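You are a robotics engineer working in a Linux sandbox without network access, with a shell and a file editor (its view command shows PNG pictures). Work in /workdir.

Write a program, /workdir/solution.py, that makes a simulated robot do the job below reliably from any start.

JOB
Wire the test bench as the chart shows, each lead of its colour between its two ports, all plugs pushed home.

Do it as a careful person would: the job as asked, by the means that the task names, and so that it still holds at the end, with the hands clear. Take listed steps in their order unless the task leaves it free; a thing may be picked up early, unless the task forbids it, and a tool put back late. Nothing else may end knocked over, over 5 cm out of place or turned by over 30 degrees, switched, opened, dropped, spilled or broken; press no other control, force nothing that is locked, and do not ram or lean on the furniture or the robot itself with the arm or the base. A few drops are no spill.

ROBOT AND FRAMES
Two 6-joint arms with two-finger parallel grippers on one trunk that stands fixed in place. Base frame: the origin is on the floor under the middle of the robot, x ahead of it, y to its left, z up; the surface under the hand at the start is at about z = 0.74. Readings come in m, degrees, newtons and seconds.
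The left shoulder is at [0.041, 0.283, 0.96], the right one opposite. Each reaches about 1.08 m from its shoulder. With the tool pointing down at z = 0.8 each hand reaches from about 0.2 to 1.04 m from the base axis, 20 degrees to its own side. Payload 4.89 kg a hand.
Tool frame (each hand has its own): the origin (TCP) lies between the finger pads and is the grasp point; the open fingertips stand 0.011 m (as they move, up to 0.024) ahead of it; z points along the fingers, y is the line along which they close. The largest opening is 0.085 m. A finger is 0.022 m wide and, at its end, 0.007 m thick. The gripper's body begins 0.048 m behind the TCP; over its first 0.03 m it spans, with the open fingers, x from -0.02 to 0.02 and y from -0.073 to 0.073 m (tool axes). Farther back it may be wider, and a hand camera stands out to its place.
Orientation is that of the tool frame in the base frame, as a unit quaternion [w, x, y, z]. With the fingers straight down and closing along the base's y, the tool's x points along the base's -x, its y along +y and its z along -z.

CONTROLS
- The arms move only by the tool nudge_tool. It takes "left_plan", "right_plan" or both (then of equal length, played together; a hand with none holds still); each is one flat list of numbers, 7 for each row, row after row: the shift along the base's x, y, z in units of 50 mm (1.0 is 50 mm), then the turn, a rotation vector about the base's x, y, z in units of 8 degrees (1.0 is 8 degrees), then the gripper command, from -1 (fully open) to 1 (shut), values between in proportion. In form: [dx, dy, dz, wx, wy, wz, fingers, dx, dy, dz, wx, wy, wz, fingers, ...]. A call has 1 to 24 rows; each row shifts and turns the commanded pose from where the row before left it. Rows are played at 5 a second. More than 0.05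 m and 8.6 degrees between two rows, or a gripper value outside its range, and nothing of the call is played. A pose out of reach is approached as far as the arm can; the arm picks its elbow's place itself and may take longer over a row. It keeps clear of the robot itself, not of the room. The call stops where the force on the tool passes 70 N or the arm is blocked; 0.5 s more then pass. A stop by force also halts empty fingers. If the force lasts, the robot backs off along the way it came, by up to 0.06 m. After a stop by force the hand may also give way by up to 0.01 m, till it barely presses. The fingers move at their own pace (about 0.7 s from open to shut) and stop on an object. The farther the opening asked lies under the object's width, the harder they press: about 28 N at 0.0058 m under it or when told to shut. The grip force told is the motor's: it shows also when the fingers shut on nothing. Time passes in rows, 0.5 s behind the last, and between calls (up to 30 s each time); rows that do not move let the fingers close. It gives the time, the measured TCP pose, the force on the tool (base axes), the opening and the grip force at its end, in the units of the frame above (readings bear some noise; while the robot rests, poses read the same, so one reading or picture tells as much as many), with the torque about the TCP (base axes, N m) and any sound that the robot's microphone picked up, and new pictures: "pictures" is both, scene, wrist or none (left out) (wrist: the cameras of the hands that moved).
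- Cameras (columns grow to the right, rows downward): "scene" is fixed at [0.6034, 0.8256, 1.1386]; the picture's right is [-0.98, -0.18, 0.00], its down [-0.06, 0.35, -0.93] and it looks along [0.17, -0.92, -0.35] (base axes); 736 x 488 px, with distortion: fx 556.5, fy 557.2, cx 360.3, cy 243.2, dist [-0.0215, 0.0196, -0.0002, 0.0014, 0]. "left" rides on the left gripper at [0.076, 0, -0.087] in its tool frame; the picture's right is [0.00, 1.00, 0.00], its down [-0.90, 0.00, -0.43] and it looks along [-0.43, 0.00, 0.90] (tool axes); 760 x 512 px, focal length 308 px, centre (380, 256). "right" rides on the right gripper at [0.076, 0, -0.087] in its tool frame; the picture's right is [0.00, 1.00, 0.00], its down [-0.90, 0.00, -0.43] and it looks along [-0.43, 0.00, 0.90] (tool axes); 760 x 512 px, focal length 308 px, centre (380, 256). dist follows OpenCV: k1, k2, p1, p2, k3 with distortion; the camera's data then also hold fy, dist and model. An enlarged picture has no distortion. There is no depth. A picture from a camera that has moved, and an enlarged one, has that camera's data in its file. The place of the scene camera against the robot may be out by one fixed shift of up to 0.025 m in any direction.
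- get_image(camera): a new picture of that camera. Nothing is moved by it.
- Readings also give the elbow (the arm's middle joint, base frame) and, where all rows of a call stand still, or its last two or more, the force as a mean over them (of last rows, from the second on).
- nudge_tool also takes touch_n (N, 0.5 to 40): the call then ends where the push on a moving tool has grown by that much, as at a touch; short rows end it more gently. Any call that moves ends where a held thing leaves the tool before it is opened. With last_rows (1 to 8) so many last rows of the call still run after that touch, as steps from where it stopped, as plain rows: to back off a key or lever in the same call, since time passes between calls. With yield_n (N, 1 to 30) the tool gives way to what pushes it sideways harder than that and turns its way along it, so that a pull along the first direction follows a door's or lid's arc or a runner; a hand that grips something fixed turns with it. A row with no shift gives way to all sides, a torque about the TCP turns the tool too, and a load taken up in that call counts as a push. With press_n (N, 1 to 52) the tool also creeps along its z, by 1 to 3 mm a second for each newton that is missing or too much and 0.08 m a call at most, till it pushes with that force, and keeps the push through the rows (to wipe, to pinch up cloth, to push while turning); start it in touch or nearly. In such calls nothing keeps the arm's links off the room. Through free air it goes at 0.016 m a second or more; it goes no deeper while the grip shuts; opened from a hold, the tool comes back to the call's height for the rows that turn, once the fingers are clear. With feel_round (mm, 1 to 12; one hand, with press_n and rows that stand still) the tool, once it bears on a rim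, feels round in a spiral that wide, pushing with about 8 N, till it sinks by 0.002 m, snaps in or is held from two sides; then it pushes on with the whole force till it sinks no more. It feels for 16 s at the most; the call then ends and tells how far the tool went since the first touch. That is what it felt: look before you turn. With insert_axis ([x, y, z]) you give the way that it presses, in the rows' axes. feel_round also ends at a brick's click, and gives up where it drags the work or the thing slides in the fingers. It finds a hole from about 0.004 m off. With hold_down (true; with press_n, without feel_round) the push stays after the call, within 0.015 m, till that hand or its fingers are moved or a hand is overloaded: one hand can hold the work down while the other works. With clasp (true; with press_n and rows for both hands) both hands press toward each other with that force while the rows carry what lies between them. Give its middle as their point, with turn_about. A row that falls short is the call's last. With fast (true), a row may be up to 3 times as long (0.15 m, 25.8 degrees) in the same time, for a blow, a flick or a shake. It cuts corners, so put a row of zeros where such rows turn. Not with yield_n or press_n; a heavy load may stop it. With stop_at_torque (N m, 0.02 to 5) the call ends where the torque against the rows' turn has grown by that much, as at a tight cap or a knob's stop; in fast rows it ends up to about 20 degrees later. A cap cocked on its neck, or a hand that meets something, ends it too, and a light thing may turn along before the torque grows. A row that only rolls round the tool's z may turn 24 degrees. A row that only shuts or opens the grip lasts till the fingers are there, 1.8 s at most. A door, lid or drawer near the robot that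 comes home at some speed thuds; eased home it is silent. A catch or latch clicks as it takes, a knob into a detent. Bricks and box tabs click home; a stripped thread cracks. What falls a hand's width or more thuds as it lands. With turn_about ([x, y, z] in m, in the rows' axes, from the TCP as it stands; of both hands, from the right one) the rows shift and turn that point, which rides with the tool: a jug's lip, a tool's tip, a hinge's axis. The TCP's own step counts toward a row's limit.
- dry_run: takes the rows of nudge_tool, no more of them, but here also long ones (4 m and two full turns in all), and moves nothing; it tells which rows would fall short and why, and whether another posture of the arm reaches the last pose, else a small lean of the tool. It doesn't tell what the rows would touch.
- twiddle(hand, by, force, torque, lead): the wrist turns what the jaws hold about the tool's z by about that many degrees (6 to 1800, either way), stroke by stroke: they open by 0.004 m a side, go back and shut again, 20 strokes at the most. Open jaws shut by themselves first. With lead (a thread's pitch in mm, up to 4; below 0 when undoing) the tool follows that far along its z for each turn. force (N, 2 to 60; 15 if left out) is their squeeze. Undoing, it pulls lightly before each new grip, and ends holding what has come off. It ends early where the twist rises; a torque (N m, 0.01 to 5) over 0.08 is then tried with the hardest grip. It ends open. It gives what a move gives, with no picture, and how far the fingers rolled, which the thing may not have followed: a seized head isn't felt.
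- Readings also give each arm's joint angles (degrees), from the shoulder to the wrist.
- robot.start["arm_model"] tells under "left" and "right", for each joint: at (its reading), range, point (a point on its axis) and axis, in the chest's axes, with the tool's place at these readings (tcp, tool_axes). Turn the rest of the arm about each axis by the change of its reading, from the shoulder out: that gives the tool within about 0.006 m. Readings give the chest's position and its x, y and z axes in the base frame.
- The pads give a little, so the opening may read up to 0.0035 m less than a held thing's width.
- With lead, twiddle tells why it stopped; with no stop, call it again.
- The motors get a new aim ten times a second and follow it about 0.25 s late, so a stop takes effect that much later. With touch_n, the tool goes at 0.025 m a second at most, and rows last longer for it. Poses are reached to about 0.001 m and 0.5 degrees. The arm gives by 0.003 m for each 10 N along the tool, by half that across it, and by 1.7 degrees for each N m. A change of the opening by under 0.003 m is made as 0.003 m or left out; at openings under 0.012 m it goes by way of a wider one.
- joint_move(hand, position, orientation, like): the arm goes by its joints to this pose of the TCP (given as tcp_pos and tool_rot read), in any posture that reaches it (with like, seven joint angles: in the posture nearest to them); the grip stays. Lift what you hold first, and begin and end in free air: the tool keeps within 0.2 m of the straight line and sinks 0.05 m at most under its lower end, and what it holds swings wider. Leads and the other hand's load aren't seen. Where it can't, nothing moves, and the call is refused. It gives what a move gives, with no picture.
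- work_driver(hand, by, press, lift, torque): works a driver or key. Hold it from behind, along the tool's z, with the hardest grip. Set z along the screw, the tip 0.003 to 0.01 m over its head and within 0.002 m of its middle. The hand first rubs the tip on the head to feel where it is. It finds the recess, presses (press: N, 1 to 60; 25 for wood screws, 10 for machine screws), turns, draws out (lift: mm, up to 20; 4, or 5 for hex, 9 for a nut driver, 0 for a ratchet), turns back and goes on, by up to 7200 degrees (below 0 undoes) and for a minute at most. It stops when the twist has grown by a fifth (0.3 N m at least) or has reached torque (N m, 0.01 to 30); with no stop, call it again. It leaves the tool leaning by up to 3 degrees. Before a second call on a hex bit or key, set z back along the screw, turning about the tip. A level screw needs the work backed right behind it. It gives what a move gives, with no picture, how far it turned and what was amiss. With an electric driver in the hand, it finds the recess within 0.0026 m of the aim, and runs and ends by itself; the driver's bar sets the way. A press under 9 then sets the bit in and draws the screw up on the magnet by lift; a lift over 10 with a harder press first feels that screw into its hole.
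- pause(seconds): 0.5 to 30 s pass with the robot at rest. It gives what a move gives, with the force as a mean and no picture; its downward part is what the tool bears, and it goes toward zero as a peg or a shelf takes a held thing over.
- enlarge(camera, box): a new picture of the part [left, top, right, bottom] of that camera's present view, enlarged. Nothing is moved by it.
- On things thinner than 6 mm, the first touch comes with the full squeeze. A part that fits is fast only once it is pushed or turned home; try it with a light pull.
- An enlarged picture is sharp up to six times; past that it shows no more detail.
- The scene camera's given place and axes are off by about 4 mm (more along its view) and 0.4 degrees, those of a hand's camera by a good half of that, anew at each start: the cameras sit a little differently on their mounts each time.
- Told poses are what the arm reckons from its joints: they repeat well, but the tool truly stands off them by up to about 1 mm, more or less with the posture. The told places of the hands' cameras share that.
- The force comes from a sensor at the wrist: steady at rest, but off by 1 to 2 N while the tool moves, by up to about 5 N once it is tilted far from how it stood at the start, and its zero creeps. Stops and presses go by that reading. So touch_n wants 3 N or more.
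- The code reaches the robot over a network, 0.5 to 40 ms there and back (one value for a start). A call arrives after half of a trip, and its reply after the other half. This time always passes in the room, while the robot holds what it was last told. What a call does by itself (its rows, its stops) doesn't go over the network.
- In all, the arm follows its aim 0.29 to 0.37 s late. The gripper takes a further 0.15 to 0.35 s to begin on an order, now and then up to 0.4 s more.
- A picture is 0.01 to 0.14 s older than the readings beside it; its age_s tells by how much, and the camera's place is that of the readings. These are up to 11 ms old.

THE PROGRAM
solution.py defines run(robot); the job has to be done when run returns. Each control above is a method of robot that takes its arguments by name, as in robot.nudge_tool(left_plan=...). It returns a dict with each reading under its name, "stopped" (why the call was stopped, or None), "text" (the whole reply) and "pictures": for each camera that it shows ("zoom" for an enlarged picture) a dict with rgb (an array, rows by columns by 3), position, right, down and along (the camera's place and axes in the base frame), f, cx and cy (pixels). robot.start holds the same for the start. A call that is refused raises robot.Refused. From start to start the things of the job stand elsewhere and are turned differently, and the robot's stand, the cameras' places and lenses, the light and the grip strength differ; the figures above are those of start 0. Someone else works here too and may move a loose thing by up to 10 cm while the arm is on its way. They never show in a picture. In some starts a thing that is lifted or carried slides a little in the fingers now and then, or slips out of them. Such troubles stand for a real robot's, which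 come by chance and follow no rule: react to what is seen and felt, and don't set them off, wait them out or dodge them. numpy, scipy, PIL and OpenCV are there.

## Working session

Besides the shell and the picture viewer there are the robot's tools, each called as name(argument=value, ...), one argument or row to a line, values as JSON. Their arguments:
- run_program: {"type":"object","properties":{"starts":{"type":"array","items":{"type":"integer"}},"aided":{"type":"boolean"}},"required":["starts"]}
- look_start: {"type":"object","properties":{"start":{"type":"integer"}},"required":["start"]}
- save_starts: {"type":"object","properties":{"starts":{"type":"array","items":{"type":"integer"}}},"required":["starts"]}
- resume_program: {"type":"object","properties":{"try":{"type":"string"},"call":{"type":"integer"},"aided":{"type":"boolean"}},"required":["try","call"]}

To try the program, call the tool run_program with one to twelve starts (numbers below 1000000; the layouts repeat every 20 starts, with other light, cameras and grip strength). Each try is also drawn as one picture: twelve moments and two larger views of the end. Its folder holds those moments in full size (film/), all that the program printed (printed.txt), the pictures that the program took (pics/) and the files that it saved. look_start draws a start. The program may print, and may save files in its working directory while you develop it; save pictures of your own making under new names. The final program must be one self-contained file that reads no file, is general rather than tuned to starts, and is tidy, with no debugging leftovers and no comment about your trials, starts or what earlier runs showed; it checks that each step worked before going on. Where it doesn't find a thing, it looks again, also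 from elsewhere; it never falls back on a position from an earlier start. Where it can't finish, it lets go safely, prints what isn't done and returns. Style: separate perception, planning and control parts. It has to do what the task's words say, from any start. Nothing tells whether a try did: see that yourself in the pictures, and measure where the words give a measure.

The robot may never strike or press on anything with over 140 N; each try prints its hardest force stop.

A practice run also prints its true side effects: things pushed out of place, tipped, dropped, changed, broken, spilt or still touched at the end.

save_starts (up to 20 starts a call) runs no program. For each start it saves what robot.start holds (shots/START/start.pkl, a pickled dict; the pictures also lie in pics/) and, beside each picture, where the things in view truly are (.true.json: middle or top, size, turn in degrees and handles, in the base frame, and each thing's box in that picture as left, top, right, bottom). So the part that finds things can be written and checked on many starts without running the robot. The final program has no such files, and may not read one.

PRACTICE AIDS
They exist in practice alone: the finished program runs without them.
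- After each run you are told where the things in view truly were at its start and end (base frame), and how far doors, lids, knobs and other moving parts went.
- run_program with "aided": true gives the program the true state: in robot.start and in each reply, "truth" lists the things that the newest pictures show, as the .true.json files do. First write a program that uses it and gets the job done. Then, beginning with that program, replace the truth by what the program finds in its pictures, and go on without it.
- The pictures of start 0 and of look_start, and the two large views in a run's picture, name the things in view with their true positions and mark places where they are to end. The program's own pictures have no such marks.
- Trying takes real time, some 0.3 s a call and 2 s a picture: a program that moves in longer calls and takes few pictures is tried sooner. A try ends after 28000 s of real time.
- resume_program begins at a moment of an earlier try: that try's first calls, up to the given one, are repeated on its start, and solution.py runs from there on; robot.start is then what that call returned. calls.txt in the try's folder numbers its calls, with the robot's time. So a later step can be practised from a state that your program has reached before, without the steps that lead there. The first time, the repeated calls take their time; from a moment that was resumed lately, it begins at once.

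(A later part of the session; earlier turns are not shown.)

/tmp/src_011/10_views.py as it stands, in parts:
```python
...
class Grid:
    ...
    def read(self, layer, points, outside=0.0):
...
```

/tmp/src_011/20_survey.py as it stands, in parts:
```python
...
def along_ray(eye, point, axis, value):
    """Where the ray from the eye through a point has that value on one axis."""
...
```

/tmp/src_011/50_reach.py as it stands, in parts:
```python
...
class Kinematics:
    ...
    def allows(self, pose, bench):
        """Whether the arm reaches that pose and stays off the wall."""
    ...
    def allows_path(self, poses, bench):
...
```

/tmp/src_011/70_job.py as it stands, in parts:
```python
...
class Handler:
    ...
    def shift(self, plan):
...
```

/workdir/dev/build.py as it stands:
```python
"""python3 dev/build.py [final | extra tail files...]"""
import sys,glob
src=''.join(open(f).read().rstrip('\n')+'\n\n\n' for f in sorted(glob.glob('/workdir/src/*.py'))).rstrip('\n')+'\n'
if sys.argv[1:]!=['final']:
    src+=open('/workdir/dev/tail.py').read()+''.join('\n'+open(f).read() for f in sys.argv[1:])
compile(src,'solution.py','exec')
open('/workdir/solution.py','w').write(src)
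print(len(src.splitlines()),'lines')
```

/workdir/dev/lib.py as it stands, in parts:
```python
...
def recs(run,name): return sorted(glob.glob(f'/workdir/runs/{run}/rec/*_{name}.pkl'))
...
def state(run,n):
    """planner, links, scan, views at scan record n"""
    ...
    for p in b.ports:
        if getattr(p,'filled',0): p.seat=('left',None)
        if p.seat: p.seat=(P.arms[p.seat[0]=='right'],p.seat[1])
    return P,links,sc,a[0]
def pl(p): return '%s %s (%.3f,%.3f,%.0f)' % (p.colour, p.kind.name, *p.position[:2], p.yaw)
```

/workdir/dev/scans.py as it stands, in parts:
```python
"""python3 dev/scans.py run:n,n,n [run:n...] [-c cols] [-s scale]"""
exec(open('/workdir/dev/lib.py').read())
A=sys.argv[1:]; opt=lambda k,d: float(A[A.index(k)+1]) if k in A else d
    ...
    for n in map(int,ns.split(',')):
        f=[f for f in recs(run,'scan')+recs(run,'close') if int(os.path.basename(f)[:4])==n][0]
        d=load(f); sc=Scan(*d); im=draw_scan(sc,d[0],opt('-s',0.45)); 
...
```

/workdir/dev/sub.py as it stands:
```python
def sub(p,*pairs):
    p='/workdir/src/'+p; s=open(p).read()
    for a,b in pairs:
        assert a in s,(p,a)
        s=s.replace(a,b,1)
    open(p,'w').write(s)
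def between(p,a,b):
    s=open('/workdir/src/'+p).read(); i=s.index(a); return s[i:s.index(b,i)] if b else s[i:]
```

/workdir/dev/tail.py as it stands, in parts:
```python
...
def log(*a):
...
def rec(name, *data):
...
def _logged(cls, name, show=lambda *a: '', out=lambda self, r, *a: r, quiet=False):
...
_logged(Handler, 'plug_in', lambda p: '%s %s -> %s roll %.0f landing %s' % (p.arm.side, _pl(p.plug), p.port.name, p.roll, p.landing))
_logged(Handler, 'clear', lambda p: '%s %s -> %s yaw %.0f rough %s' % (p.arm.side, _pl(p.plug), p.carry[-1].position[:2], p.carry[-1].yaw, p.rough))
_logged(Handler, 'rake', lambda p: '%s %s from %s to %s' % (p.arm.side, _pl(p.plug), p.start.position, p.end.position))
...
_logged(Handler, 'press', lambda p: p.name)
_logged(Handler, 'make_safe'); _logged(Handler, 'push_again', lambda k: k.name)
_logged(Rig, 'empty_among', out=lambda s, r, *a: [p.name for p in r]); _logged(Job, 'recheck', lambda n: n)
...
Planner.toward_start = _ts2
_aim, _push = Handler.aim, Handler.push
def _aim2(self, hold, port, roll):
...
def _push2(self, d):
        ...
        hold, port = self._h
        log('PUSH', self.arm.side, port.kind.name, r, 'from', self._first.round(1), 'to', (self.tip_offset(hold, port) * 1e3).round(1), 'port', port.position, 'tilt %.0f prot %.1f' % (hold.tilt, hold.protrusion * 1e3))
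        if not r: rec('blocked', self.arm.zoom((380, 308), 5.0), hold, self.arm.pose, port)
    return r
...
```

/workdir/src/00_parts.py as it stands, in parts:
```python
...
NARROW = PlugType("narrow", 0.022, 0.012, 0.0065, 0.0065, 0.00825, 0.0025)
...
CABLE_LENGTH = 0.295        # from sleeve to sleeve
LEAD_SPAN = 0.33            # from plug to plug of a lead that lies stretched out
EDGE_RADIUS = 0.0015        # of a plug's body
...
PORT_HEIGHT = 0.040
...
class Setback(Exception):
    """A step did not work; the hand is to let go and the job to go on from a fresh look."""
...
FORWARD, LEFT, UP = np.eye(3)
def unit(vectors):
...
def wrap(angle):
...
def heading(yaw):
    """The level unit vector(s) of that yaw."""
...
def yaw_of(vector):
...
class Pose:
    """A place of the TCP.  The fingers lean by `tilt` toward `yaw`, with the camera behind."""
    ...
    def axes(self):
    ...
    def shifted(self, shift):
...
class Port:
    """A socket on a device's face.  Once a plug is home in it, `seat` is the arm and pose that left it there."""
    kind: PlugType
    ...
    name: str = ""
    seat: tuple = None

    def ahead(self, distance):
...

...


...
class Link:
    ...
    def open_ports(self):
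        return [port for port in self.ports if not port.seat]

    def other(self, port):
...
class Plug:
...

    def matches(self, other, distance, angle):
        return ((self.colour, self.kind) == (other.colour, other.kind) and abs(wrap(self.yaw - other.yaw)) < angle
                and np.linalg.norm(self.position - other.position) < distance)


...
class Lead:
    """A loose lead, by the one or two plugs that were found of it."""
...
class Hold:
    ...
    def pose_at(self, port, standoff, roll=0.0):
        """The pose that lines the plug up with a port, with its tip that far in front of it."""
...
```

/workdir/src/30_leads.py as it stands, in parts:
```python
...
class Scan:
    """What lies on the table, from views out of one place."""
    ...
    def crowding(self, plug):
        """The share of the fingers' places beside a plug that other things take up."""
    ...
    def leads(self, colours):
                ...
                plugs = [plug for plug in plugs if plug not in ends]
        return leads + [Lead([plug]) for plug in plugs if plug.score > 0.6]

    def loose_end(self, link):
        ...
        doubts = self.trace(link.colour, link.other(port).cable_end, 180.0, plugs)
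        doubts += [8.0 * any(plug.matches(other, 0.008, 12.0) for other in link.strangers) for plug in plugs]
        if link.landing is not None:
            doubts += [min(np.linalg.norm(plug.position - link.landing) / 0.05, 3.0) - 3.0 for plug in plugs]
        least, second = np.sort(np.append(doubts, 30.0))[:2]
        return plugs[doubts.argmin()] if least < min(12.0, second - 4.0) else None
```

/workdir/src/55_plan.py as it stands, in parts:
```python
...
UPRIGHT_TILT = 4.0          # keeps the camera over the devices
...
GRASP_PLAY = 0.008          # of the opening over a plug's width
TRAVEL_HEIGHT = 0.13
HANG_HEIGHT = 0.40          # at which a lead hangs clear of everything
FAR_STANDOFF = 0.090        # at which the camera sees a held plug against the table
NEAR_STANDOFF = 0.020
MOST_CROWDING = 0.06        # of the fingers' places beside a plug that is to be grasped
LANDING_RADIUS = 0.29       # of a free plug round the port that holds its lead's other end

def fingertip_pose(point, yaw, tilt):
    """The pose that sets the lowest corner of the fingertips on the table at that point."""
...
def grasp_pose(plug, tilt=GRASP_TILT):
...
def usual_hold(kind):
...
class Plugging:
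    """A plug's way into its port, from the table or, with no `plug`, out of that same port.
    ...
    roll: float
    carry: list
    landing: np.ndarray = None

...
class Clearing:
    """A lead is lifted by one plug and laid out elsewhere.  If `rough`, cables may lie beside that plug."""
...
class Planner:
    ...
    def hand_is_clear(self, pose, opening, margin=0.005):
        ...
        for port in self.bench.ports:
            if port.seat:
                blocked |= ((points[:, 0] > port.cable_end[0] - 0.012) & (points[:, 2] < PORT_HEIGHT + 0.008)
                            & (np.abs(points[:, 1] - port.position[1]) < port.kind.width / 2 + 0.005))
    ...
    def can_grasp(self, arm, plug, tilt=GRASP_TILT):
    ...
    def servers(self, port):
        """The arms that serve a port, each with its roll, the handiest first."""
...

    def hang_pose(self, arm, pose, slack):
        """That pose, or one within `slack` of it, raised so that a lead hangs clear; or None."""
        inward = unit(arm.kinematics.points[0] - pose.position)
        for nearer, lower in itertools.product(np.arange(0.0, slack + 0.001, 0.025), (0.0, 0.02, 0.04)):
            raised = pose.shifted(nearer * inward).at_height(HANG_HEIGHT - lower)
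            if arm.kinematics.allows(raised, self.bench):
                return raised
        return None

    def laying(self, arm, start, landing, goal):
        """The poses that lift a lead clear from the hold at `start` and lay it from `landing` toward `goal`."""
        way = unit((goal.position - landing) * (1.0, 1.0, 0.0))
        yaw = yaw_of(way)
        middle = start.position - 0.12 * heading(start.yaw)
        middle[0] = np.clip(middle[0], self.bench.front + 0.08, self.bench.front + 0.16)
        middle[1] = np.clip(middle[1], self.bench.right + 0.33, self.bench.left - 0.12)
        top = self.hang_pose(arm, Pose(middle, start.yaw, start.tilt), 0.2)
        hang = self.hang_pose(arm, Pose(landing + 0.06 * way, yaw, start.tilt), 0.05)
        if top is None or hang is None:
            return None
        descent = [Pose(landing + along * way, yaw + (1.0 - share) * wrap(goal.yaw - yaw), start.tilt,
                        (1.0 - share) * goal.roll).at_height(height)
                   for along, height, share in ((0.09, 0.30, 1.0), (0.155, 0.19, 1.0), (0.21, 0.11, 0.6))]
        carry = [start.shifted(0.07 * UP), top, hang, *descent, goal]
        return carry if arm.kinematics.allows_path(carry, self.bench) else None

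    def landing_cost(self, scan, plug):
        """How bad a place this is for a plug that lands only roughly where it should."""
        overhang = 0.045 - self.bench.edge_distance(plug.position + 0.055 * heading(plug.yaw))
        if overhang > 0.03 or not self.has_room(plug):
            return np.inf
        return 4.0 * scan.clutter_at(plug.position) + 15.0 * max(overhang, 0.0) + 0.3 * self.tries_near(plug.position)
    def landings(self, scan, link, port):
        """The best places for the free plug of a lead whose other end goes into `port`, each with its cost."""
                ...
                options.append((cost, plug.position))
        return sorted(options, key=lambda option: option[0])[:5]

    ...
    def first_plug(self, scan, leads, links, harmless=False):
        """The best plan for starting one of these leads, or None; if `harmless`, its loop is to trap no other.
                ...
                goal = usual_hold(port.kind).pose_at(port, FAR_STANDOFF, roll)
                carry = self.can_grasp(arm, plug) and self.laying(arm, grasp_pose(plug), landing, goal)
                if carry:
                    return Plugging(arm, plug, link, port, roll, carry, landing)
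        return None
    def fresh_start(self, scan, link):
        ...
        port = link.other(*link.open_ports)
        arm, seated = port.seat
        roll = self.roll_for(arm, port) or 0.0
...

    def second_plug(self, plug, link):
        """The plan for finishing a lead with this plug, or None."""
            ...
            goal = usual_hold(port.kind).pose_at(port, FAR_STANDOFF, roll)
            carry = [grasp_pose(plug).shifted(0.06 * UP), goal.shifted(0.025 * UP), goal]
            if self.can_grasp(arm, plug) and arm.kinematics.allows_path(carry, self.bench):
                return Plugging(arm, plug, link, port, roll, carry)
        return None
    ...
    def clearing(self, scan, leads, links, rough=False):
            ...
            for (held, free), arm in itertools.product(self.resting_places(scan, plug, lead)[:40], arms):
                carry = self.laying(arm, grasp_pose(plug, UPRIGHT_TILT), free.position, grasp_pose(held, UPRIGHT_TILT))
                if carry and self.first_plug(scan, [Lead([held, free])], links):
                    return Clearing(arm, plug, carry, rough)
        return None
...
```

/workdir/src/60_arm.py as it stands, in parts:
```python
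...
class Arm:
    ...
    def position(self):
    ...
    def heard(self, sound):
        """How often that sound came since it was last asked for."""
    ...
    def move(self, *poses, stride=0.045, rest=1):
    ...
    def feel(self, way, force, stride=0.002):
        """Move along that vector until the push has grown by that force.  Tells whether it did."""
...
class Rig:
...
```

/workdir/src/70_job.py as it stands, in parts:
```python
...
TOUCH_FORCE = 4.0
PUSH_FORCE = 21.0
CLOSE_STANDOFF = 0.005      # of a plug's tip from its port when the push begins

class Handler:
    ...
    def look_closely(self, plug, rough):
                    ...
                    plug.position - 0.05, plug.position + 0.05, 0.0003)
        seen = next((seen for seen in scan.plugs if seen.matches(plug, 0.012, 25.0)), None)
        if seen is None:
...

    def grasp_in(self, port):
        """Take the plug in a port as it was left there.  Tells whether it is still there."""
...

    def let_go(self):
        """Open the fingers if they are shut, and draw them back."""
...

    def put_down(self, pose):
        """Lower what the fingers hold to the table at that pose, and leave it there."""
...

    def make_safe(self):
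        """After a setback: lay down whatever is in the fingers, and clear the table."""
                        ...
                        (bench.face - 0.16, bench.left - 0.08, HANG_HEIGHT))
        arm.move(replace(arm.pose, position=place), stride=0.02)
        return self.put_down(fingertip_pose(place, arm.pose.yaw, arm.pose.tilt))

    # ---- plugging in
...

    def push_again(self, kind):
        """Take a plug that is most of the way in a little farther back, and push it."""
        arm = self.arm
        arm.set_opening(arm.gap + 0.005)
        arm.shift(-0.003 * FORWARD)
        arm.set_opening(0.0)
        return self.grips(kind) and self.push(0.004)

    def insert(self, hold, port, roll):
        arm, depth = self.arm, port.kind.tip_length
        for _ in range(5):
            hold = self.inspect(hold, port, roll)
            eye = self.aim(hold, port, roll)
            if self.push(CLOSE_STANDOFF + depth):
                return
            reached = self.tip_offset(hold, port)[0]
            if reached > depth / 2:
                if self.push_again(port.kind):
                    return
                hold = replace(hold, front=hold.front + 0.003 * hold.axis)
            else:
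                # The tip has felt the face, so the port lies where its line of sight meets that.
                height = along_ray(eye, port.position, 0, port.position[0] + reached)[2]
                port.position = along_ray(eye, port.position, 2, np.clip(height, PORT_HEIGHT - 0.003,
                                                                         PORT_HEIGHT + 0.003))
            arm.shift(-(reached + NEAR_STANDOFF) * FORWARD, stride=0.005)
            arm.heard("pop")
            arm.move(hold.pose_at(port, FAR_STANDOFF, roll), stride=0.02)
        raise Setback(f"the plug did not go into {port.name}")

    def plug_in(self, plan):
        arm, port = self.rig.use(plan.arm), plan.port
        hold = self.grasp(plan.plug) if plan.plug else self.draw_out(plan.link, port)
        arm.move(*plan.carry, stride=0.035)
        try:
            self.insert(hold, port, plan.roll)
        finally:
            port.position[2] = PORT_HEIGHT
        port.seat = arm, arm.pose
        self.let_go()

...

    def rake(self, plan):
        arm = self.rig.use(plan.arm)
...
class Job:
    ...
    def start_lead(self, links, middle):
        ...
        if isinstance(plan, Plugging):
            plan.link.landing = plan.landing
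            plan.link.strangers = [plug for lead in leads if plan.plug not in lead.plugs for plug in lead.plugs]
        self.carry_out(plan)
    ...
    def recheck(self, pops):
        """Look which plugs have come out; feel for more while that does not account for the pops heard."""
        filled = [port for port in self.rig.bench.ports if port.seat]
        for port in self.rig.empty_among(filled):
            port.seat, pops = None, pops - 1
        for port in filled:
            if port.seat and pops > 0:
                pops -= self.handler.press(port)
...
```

View /tmp/a.png

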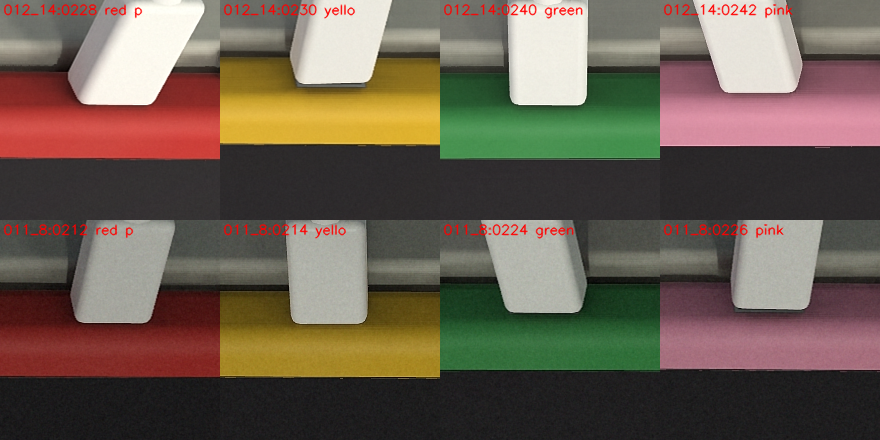

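```bash
cd /workdir; sed -i "s/        f=\[f for f in recs(run,'scan')+recs(run,'close') if int(os.path.basename(f)\[:4\])==n\]\[0\]/        f=sorted(f for f in recs(run,'scan')+recs(run,'close')*('-n' in A) if int(os.path.basename(f)[:4])<=n)[-1]/" dev/scans.py; python3 dev/scans.py 012_start1:352,368,378,392 012_start0:30,52 -c 3 -s 0.42
```

```text
(no output)
```

View /tmp/a.png

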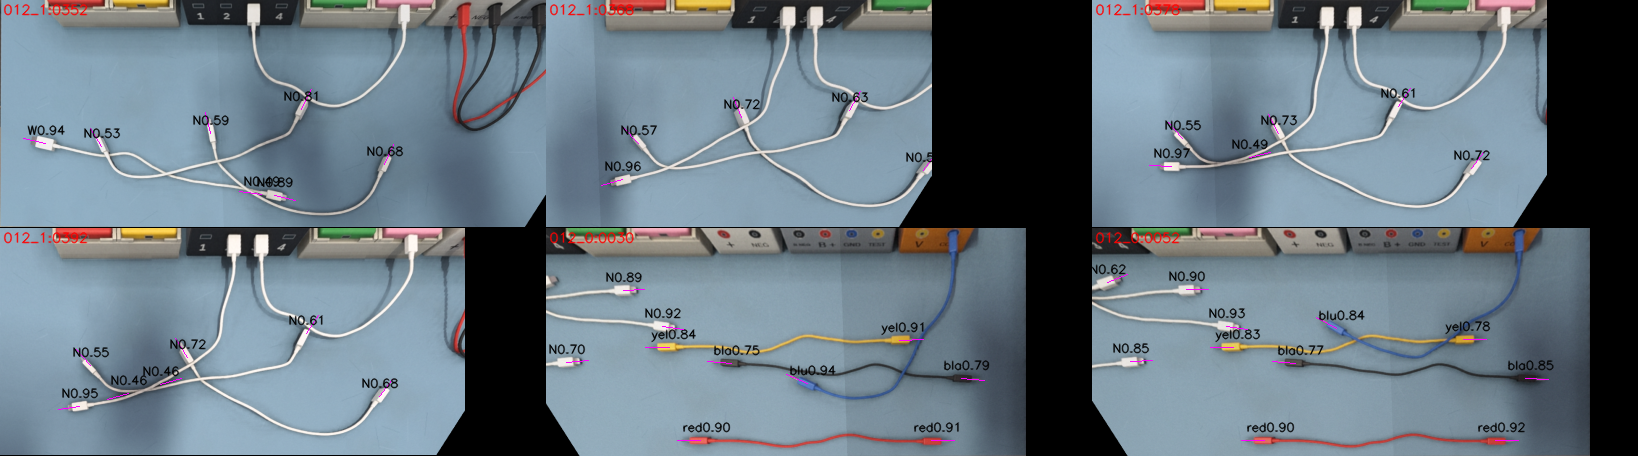

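```bash
cd /workdir; cat > /tmp/el.py <<'E'
import numpy as np
from scipy.optimize import minimize
n=16; seg=np.r_[np.full(n,0.295/n),0.038]
def shape(th):
    a=np.cumsum(th); return np.cumsum(seg*np.cos(a)),np.cumsum(seg*np.sin(a))
def solve(EI,mp,h,th0):
    m=seg.copy(); m[-1]=mp
    def E(th):
        x,z=shape(th); zm=z-seg*np.sin(np.cumsum(th))/2
        return 1e2*(EI*np.sum(th**2)/2/seg[0]-np.sum(m*zm)+3e3*np.sum((z-h).clip(0)**2))
    r=minimize(E,th0); return r.x
for EI,mp in((1e-3,.1),(1.6e-3,.1),(2.5e-3,.2)):
    th=np.full(n+1,0.1); out=[]
    for h in (1,.28,.26,.23,.19,.15,.11,.07,.04):
        th=solve(EI,mp,h,th*0.8); x,z=shape(th); out.append('(%.3f,%.3f,%2.0f)'%(z[-1]+.024,x[-1]+.011,np.degrees(th.sum())))
    print(EI,*out)
E
python3 /tmp/el.py
```

```text
0.001 (0.334,0.084,88) (0.304,0.175,60) (0.284,0.208,46) (0.254,0.242,30) (0.214,0.272,13) (0.174,0.293, 0) (0.134,0.315,-0) (0.094,-0.133,-239) (0.064,-0.138,-230)
0.0016 (0.324,0.112,85) (0.304,0.167,70) (0.284,0.205,57) (0.254,0.245,42) (0.214,0.279,26) (0.174,0.303,12) (0.134,0.318, 0) (0.094,0.333,-0) (0.064,0.340,-0)
0.0025 (0.320,0.120,85) (0.304,0.161,75) (0.284,0.201,63) (0.254,0.243,49) (0.214,0.280,33) (0.174,0.305,19) (0.134,0.322, 7) (0.094,0.334, 0) (0.064,0.340,-0)
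```

```bash
cd /workdir; cat > /tmp/e.py <<'E'
exec(open('/workdir/dev/sub.py').read())
sub('00_parts.py',
('''    """A socket on a device's face.  Once a plug is home in it, `seat` is the arm and pose that left it there."""''','''    """A socket on a device's face, and whether a plug is home in it."""'''),
('    seat: tuple = None\n','    filled: bool = False\n'),('if not port.seat]','if not port.filled]'),
('LEAD_SPAN = 0.33            # from plug to plug of a lead that lies stretched out',"LEAD_SPAN = 0.345           # of a stretched lead, from one plug's front to the other's middle"),
('''    def matches(self, other, distance, angle):
        return ((self.colour, self.kind) == (other.colour, other.kind) and abs(wrap(self.yaw - other.yaw)) < angle
''','''    def matches(self, other, distance, angle):
        return (self.colour == other.colour and abs(wrap(self.yaw - other.yaw)) < angle
'''))
sub('30_leads.py',
('''        doubts += [8.0 * any(plug.matches(other, 0.008, 12.0) for other in link.strangers) for plug in plugs]
        if link.landing is not None:
            doubts += [min(np.linalg.norm(plug.position - link.landing) / 0.05, 3.0) - 3.0 for plug in plugs]
''','''        doubts += [8.0 * any(plug.matches(other, 0.008, 12.0) for other in link.strangers) + 8.0 * (0.95 - plug.score)
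                   + min(np.linalg.norm(plug.position - link.landing) / 0.04, 4.0) - 4.0 for plug in plugs]
'''),('if plug.score > 0.6]','if plug.score > 0.55]'))
P='55_plan.py'
sub(P,
('            if port.seat:\n','            if port.filled:\n'),
('''LANDING_RADIUS =''','''LAYING_RADIUS = 0.345       # of the hand's arc round the tip of the free plug, so that the cable never buckles
LANDING_RADIUS ='''),
(between(P,'    def hang_pose','    def landing_cost'),'''    def hang_pose(self, arm, pose, slack):
        """That pose, or one a little lower and within `slack` of it, that the arm reaches; or None."""
        inward = unit((arm.kinematics.points[0] - pose.position) * (1.0, 1.0, 0.0))
        for nearer, lower in itertools.product(np.arange(0.0, slack + 0.001, 0.025), (0.0, 0.015, 0.03)):
            near = pose.shifted(nearer * inward - lower * UP)
            if arm.kinematics.allows(near, self.bench):
                return near
        return None

    def laying(self, arm, start, landing, goal):
        """Two paths: one lifts a lead clear from the hold at `start`, one lays it from `landing` toward `goal`.

        Returns None if the arm cannot follow them.
        """
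        way = unit((goal.position - landing) * (1.0, 1.0, 0.0))
        middle = start.position - 0.12 * heading(start.yaw)
        top = self.hang_pose(arm, Pose(np.clip(
            middle, (self.bench.front + 0.08, self.bench.right + 0.33, HANG_HEIGHT),
            (self.bench.front + 0.16, self.bench.left - 0.12, HANG_HEIGHT)), start.yaw, start.tilt), 0.2)
        for drag in (0.015, 0.05) if top else ():
            tip = landing - (0.018 + drag) * way
            arc = [Pose(tip + (LAYING_RADIUS + 0.003 * count) * (np.cos(angle) * way + np.sin(angle) * UP),
                        yaw_of(way), start.tilt)
                   for count, angle in enumerate(np.radians([71.0, 60.0, 48.0, 36.0, 25.0, 16.0]))]
            hang = self.hang_pose(arm, arc[0].shifted(0.045 * UP), 0.0)
            paths = [start.shifted(0.07 * UP), top, hang], [*arc, goal]
            if hang and arm.kinematics.allows_path(paths[0] + paths[1], self.bench):
                return paths
        return None

'''),
('''        return sorted(options, key=lambda option: option[0])[:5]''','''        return sorted(options, key=lambda option: option[0])'''),
('''                carry = self.can_grasp(arm, plug) and self.laying(arm, grasp_pose(plug), landing, goal)
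                if carry:
                    return Plugging(arm, plug, link, port, roll, carry, landing)''','''                paths = self.can_grasp(arm, plug) and self.laying(arm, grasp_pose(plug), landing, goal)
                if paths:
                    return Plugging(arm, plug, link, port, roll, paths, landing)'''),
(between(P,'        arm, seated = port.seat','    def second_plug'),'''        servers = [] if port.kind is NARROW else self.servers(port)
        for (_, landing), (arm, roll) in itertools.product(self.landings(scan, link, port), servers):
            start, goal = (usual_hold(port.kind).pose_at(port, standoff, roll) for standoff in (0.03, FAR_STANDOFF))
            paths = self.laying(arm, start, landing, goal)
            if paths:
                return Plugging(arm, None, link, port, roll, paths, landing)
        return None

'''),
('''            carry = [grasp_pose(plug).shifted(0.06 * UP), goal.shifted(0.025 * UP), goal]
            if self.can_grasp(arm, plug) and arm.kinematics.allows_path(carry, self.bench):
                return Plugging(arm, plug, link, port, roll, carry)''','''            path = [grasp_pose(plug).shifted(0.06 * UP), goal.shifted(0.025 * UP), goal]
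            if self.can_grasp(arm, plug) and arm.kinematics.allows_path(path, self.bench):
                return Plugging(arm, plug, link, port, roll, [path])'''),
('''                carry = self.laying(arm, grasp_pose(plug, UPRIGHT_TILT), free.position, grasp_pose(held, UPRIGHT_TILT))
                if carry and self.first_plug(scan, [Lead([held, free])], links):
                    return Clearing(arm, plug, carry, rough)''','''                goal = grasp_pose(held, UPRIGHT_TILT).shifted(SETTING_HEIGHT * UP)
                paths = self.laying(arm, grasp_pose(plug, UPRIGHT_TILT), free.position, goal)
                if paths and self.first_plug(scan, [Lead([held, free])], links):
                    return Clearing(arm, plug, paths, rough)'''),
('    carry: list\n    landing','    paths: list\n    landing'),('    carry: list\n    rough','    paths: list\n    rough'),
('HANG_HEIGHT = 0.40 ','SETTING_HEIGHT = 0.018      # from which a plug is lowered to the table by feel\nHANG_HEIGHT = 0.40 '))
J='70_job.py'
sub(J,
('if seen.matches(plug, 0.012, 25.0)), None)','if seen.matches(plug, 0.012, 25.0)), None)'),
(between(J,'    def grasp_in','    def let_go'),'''    def grasp_in(self, port, roll):
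        """Take the plug in a port.  Tells whether it is still there."""
        arm, pose = self.arm, usual_hold(port.kind).pose_at(port, -port.kind.tip_length, roll)
        arm.opening = port.kind.width + GRASP_PLAY
        self.rig.go(pose.shifted(-0.06 * pose.axes[:, 2]))
        arm.move(pose, stride=0.012)
        arm.set_opening(0.0)
        port.filled = self.grips(port.kind)
        if not port.filled:
            self.let_go()
        return port.filled

    def draw_out(self, plan):
        if not self.grasp_in(plan.port, plan.roll):
            raise Setback(f"the plug has left {plan.port.name}")
        self.arm.shift(-0.04 * FORWARD, stride=0.002)
        if not self.arm.heard("pop") and not self.grips(plan.port.kind):
            raise Setback(f"the plug stayed in {plan.port.name}")
        plan.port.filled = False
        return replace(usual_hold(plan.port.kind), colour=plan.link.colour)

    def carry(self, paths):
        """Follow these paths, and let the lead come to rest after each."""
        for path in paths:
            self.arm.move(*path, stride=0.03, rest=3)

'''),
(between(J,'    def put_down','    def make_safe'),'''    def put_down(self):
        """Lower what the fingers hold the last bit of the way to the table, and leave it there."""
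        self.arm.feel((0.002 - SETTING_HEIGHT) * UP, TOUCH_FORCE, stride=0.003)
        self.let_go()

'''),
('''        arm.move(replace(arm.pose, position=place), stride=0.02)
        return self.put_down(fingertip_pose(place, arm.pose.yaw, arm.pose.tilt))''','''        arm.move(replace(arm.pose, position=place),
                 fingertip_pose(place, arm.pose.yaw, arm.pose.tilt).shifted(SETTING_HEIGHT * UP), stride=0.02)
        return self.put_down()'''),
(between(J,'    def push_again','    def rake'),'''    def push_again(self, kind):
        """Take a plug that is most of the way in farther back, where the fingers cannot hinder it, and push."""
        arm = self.arm
        arm.set_opening(arm.gap + 0.005)
        arm.shift(REGRIP)
        arm.set_opening(0.0)
        if not self.grips(kind):
            raise Setback("the plug did not stay in its port")
        return self.push(0.004)

    def insert(self, hold, port, roll):
        """Push the held plug home.  The port's place is corrected by what is seen and felt of it."""
        arm, depth = self.arm, port.kind.tip_length
        for _ in range(5):
            hold = self.inspect(hold, port, roll)
            eye = self.aim(hold, port, roll)
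            snapped = self.push(CLOSE_STANDOFF + depth)
            reached = self.tip_offset(hold, port)[0]
            if snapped or reached > depth / 2:
                # A plug snaps a little before it is fully home, so it is pushed again in any case.
                if self.push_again(port.kind) or snapped:
                    return
                hold = replace(hold, front=hold.front - REGRIP @ arm.axes)
            else:
                # The tip has felt the face, so the port lies where its line of sight meets that.
                height = along_ray(eye, port.position, 0, port.position[0] + reached)[2]
                port.position = along_ray(eye, port.position, 2, np.clip(height, PORT_HEIGHT - 0.003,
                                                                         PORT_HEIGHT + 0.003))
            arm.shift(-(reached + NEAR_STANDOFF) * FORWARD, stride=0.005)
            arm.heard("pop")
            arm.move(hold.pose_at(port, FAR_STANDOFF, roll), stride=0.02)
        raise Setback(f"the plug did not go into {port.name}")

    def plug_in(self, plan):
        self.rig.use(plan.arm)
        hold = self.grasp(plan.plug) if plan.plug else self.draw_out(plan)
        self.carry(plan.paths)
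        target = replace(plan.port)
        self.insert(hold, target, plan.roll)
        plan.port.position[1], plan.port.filled = target.position[1], True
        self.let_go()

    def press(self, port):
        """Push the plug in a port once more.  Tells whether it had come loose or out."""
        arm, roll = self.rig.planner.servers(port)[0]
        self.rig.use(arm)
        loose = not self.grasp_in(port, roll) or self.push(port.kind.tip_length / 2)
        self.let_go()
        return loose

    # ---- getting leads out of the way

    def clear(self, plan):
        self.rig.use(plan.arm)
        self.grasp(plan.plug, UPRIGHT_TILT, plan.rough)
        self.carry(plan.paths)
        self.put_down()

'''),
("CLOSE_STANDOFF = 0.005 ","REGRIP = np.array([-0.003, 0.0, -0.002])\nCLOSE_STANDOFF = 0.005 "),
('''            plan.link.landing = plan.landing
            plan.link.strangers = [plug for lead in leads if plan.plug not in lead.plugs for plug in lead.plugs]''',
'''            own = next(lead for lead in leads if plan.plug in lead.plugs)
            plan.link.landing = plan.landing
            plan.link.strangers = [plug for plug in scan.plugs if plug not in own.plugs]'''),
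('if port.seat]','if port.filled]'),('port.seat, pops = None,','port.filled, pops = False,'),('if port.seat and pops','if port.filled and pops'))
t=open('/workdir/dev/tail.py').read()
t=t.replace("p.carry[-1].position[:2], p.carry[-1].yaw, p.rough","p.paths[1][-1].position[:2], p.paths[1][-1].yaw, p.rough")
t=t.replace("; _logged(Handler, 'push_again', lambda k: k.name)","")
t=t.replace("log('PUSH', self.arm.side","log('PUSH' if d > 0.0045 else 'AGAIN', self.arm.side").replace("if not r: rec('blocked'","if not r and d > 0.0045: rec('blocked'")
t=t.replace("_aim, _push =","""_le = Scan.loose_end
def _le2(self, link):
    p = _le(self, link); home = link.other(*link.open_ports)
    if p: log('LAND', link.colour, 'err', ((p.position - link.landing)[:2] * 1e3).round(), 'yaw %.0f' % wrap(p.yaw - yaw_of(link.landing - home.cable_end)), 'score %.2f crowd %.2f' % (p.score, self.crowding(p)))
    else: log('LAND', link.colour, 'none')
    return p
Scan.loose_end = _le2
_aim, _push =""")
open('/workdir/dev/tail.py','w').write(t)
t=open('/workdir/dev/lib.py').read()
t=t.replace("        if getattr(p,'filled',0): p.seat=('left',None)\n        if p.seat: p.seat=(P.arms[p.seat[0]=='right'],p.seat[1])\n","        if getattr(p,'seat',0): p.filled=True\n")
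open('/workdir/dev/lib.py','w').write(t)
E
python3 /tmp/e.py; python3 dev/build.py; cat > /tmp/t.py <<'E'
exec(open('/workdir/dev/lib.py').read())
for run in ('011_start0','011_start16','012_start19','012_start14'):
    n=int(os.path.basename(recs(run,'scan')[0])[:4])
    P,links,sc,vs=state(run,n); sc.clutter*=0; print(run)
    for l in links:
        for port in l.ports:
            if port.kind is NARROW: continue
            out=''
            for arm,roll in P.servers(port):
                st,goal=(usual_hold(port.kind).pose_at(port,s,roll) for s in (0.03,FAR_STANDOFF))
                out+=' '+arm.side[0]+':'+''.join('+' if P.laying(arm,st,ld,goal) else '-' for _,ld in sorted(P.landings(sc,l,port),key=lambda o:-o[1][0]))
            print('   ',port.name[-17:],out,end=';')
    print()
E
python3 /tmp/t.py
```

```text
2055 lines
011_start0
    hub port 1  l:------+;    hub port 2  l:+++ r:---;    hub port 3  l:------- r:+++++++;    hub port 4  l:+++++++ r:-------;    e left red socket  r:----++;     right red socket  r:-++++++;    left black socket  r:--;    ight black socket  r:-++++++;    eft yellow socket  r:;    ght yellow socket  r:+++++++;     left blue socket  r:;    right blue socket  r:++++---;
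011_start16
    hub port 1  l:+++++++;    hub port 2  l:+++;    hub port 3  l:+++++++;    hub port 4  l:+++++++;    e left red socket  l:------+;     right red socket  l:++++++;    left black socket  l:----;    ight black socket  l:++++++;    eft yellow socket  l:;    ght yellow socket  l:+++++;     left blue socket  l:;    right blue socket  l:++++;
012_start19
    hub port 1  l:------- r:+++++++;    hub port 2  r:--- l:+++;    hub port 3  r:+++++++ l:-------;    hub port 4  r:------+ l:+++++++;    e left red socket  r:----+++;     right red socket  r:+++++++;    left black socket  r:---+;    ight black socket  r:+++++++;    eft yellow socket  r:;    ght yellow socket  r:+++++++;     left blue socket  r:;    right blue socket  r:+++++++;
012_start14
    hub port 1  l:----+++;    hub port 2  l:++++;    hub port 3  l:------+ r:+++++++;    hub port 4  l:+++++++ r:-------;    e left red socket  r:----+ l:-----;     right red socket  r:--+++++;    left black socket  r:- l:-;    ight black socket  r:--+++++;    eft yellow socket  r:;    ght yellow socket  r:+++++++;     left blue socket  r:;    right blue socket  r:+++----;
```

```bash
cd /workdir; cat > /tmp/e.py <<'E'
exec(open('/workdir/dev/sub.py').read())
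P='55_plan.py'
sub(P,
('''        for drag in (0.015, 0.05) if top else ():
            tip = landing - (0.018 + drag) * way
            arc = [Pose(tip + (LAYING_RADIUS + 0.003 * count) * (np.cos(angle) * way + np.sin(angle) * UP),
                        yaw_of(way), start.tilt)
''','''        for drag, lean in ((0.015, 0.0), (0.015, -18.0), (0.015, 18.0), (0.05, 0.0)) if top else ():
            tip = landing - (0.018 + drag) * way
            arc = [Pose(tip + (LAYING_RADIUS + 0.003 * count) * (np.cos(angle) * way + np.sin(angle) * UP),
                        yaw_of(way), start.tilt, lean * max(1.0 - count / 3, 0.0))
'''))
E
python3 /tmp/e.py; python3 dev/build.py; python3 /tmp/t.py | cut -c1-300
```

```text
2055 lines
011_start0
    hub port 1  l:---++++;    hub port 2  l:+++ r:---;    hub port 3  l:-----++ r:+++++++;    hub port 4  l:+++++++ r:------+;    e left red socket  r:---+++;     right red socket  r:+++++++;    left black socket  r:-+;    ight black socket  r:+++++++;    eft yellow socket  r:;    ght yellow socket 
011_start16
    hub port 1  l:+++++++;    hub port 2  l:+++;    hub port 3  l:+++++++;    hub port 4  l:+++++++;    e left red socket  l:----+++;     right red socket  l:++++++;    left black socket  l:--++;    ight black socket  l:++++++;    eft yellow socket  l:;    ght yellow socket  l:+++++;     left blue s
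012_start19
    hub port 1  l:-----++ r:+++++++;    hub port 2  r:-++ l:+++;    hub port 3  r:+++++++ l:-------;    hub port 4  r:----+++ l:+++++++;    e left red socket  r:---++++;     right red socket  r:+++++++;    left black socket  r:--++;    ight black socket  r:+++++++;    eft yellow socket  r:;    ght y
012_start14
    hub port 1  l:--+++++;    hub port 2  l:++++;    hub port 3  l:---++++ r:+++++++;    hub port 4  l:+++++++ r:-------;    e left red socket  r:---++ l:-----;     right red socket  r:+++++++;    left black socket  r:- l:-;    ight black socket  r:+++++++;    eft yellow socket  r:;    ght yellow so
```

```bash
cd /workdir; ls; ls src dev; wc -l src/* solution.py; cat dev/tail.py
```

```text
dev
pics
runs
shots
solution.py
src
start0
dev:
build.py
explib.py
geo.py
held_test.py
lib.py
mont.py
ortho20.py
plan_test.py
scans.py
story.sh
sub.py
t1.py
tail.py
x_profile.py
x_reset.py
x_survey.py

src:
00_parts.py
10_views.py
20_survey.py
30_leads.py
40_held.py
50_reach.py
55_plan.py
60_arm.py
70_job.py
   296 src/00_parts.py
   192 src/10_views.py
   183 src/20_survey.py
   188 src/30_leads.py
    65 src/40_held.py
    68 src/50_reach.py
   347 src/55_plan.py
   251 src/60_arm.py
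   347 src/70_job.py
  2055 solution.py
  3992 total


# ---------------------------------------------------------------- DEV ONLY
import pickle as _pk, os as _os, time as _tm, traceback as _tb
np.set_printoptions(precision=4, suppress=True, linewidth=220)
_N = [0]
_T0 = _tm.time()
def log(*a):
    with open('log.txt', 'a') as f: print('%5.0f' % (_tm.time() - _T0), *a, file=f)
class _P(_pk.Pickler):
    def persistent_id(self, o):
        if isinstance(o, View):
            if not hasattr(o, '_f'):
                _N[0] += 1; o._f = 'rec/v%04d.png' % _N[0]
                cv2.imwrite(o._f, o.rgb[..., ::-1].astype(np.uint8), [cv2.IMWRITE_PNG_COMPRESSION, 1])
            return ('View', {k: v for k, v in o.__dict__.items() if k in ('_f', 'eye', 'axes', 'focal', 'centre', 'clear_rows')})
        if isinstance(o, Arm): return ('Arm', o.side)
        if isinstance(o, PlugType): return ('PlugType', o.name)
        if type(o).__name__ in ('Port', 'Link', 'Bench', 'Plug', 'Pose', 'Frame', 'Hold'):
            return (type(o).__name__, dict(o.__dict__))
def rec(name, *data):
    _os.makedirs('rec', exist_ok=True); _N[0] += 1; n = _N[0]
    with open('rec/%04d_%s.pkl' % (n, name), 'wb') as f: _P(f).dump(data)
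    return n
def _recorded(name, show=lambda r: r):
    fn = globals()[name]
    def wrapper(*a):
        n = rec(name, *a); t = _tm.process_time(); r = fn(*a)
        log('REC', n, name, show(r), '%.1fs' % (_tm.process_time() - t)); return r
    globals()[name] = wrapper
_play = Arm.play
def _play2(self, steps, rest=0, **o):
    r = _play(self, steps, rest, **o); p = self.pose
    heard = [l for l in self.reply['text'].splitlines() if 'heard' in l]
    log('   mv', self.side[0], 't%.0f' % self.reply['time_s'], len(steps), p.position, '%.1f %.1f %.1f' % (p.yaw, p.tilt, p.roll), 'F', self.force.round(1), 'gap', self.gap, o or '', self.reply['stopped'] or '', *heard)
    return r
Arm.play = _play2
_scan_init = Scan.__init__
def _scan_init2(self, *a):
    n = rec('scan' if a[-1] > 0.0004 else 'close', *a); _scan_init(self, *a)
    log('REC', n, 'scan', ' '.join('%s%s(%.3f,%.3f,%.0f|%.2f|%.2f)' % (p.colour[:3], p.kind.name[0].upper(), *p.position[:2], p.yaw, p.score, self.crowding(p)) for p in self.plugs))
Scan.__init__ = _scan_init2
_trace = Scan.trace
def _trace2(self, *a):
    r = _trace(self, *a); log('TRACE', a[0], r.round(1), [p.position[:2].round(3).tolist() for p in a[3]]); return r
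Scan.trace = _trace2
for _n in ('measure_mount', 'locate_port', 'read_chart'): _recorded(_n)
_recorded('measure_hold', lambda r: 'front %s tilt %.1f prot %.1f share %.2f' % (r[0].front * 1e3, r[0].tilt, r[0].protrusion * 1e3, r[1]))
def _logged(cls, name, show=lambda *a: '', out=lambda self, r, *a: r, quiet=False):
    fn = getattr(cls, name)
    def wrapper(self, *a, **k):
        if not quiet: log('>>', name, show(*a))
        r = fn(self, *a, **k)
        o = out(self, r, *a)
        if o is not None: log('<<', name, o)
        return r
    setattr(cls, name, wrapper)
_setback_init = Setback.__init__
def _sb(self, m): log('!! SETBACK', m); _setback_init(self, m)
Setback.__init__ = _sb
def _pl(p): return 'RESET' if p is None else '%s %s (%.3f,%.3f,%.0f)' % (p.colour, p.kind.name, *p.position[:2], p.yaw)
_logged(Handler, 'plug_in', lambda p: '%s %s -> %s roll %.0f landing %s' % (p.arm.side, _pl(p.plug), p.port.name, p.roll, p.landing))
_logged(Handler, 'clear', lambda p: '%s %s -> %s yaw %.0f rough %s' % (p.arm.side, _pl(p.plug), p.paths[1][-1].position[:2], p.paths[1][-1].yaw, p.rough))
_logged(Handler, 'rake', lambda p: '%s %s from %s to %s' % (p.arm.side, _pl(p.plug), p.start.position, p.end.position))
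_logged(Handler, 'touch_down', out=lambda s, r, *a: '%s level %.1f felt %s' % (r, s.arm.level * 1e3, np.round(np.array(s.arm.felt_heights[-1:]) * 1e3, 1)), quiet=True)
_logged(Handler, 'press', lambda p: p.name)
_logged(Handler, 'make_safe')
_logged(Rig, 'empty_among', out=lambda s, r, *a: [p.name for p in r]); _logged(Job, 'recheck', lambda n: n)
_logged(Rig, 'survey', out=lambda s, r: (rec('survey', s.bench, None, s.frame), s.frame.yaw, s.bench.front, s.bench.face, s.bench.left, s.bench.right))
_ts = Planner.toward_start
def _ts2(self, scan, leads, *a, **k):
    t = _tm.process_time(); r = _ts(self, scan, leads, *a, **k); log('PLAN', type(r).__name__, [len(l.plugs) for l in leads], '%.1fs' % (_tm.process_time() - t)); return r
Planner.toward_start = _ts2
_le = Scan.loose_end
def _le2(self, link):
    p = _le(self, link); home = link.other(*link.open_ports)
    if p: log('LAND', link.colour, 'err', ((p.position - link.landing)[:2] * 1e3).round(), 'yaw %.0f' % wrap(p.yaw - yaw_of(link.landing - home.cable_end)), 'score %.2f crowd %.2f' % (p.score, self.crowding(p)))
    else: log('LAND', link.colour, 'none')
    return p
Scan.loose_end = _le2
_aim, _push = Handler.aim, Handler.push
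def _aim2(self, hold, port, roll):
    r = _aim(self, hold, port, roll); self._h = hold, port; self._first = self.tip_offset(hold, port) * 1e3; return r
def _push2(self, d):
    r = _push(self, d)
    if hasattr(self, '_h'):
        hold, port = self._h
        log('PUSH' if d > 0.0045 else 'AGAIN', self.arm.side, port.kind.name, r, 'from', self._first.round(1), 'to', (self.tip_offset(hold, port) * 1e3).round(1), 'port', port.position, 'tilt %.0f prot %.1f' % (hold.tilt, hold.protrusion * 1e3))
        if not r and d > 0.0045: rec('blocked', self.arm.zoom((380, 308), 5.0), hold, self.arm.pose, port)
    return r
Handler.aim, Handler.push = _aim2, _push2
_scan = Job.scan
def _scan2(self, y):
    r = _scan(self, y); rec('state', self.rig.bench.links, self.planner.tried); return r
Job.scan = _scan2
_run = run
_print = print
def run(robot):
    said = []
    globals()['print'] = lambda *a, **k: (log('SAY', *a), said.append(a[0])) if 'file' not in k else _print(*a, **k)
    try: _run(robot)
    except Exception:
        log(_tb.format_exc()); _print(_tb.format_exc()[-400:])
    _print(len(said) - 1, 'setbacks;', said[-1:] )
```

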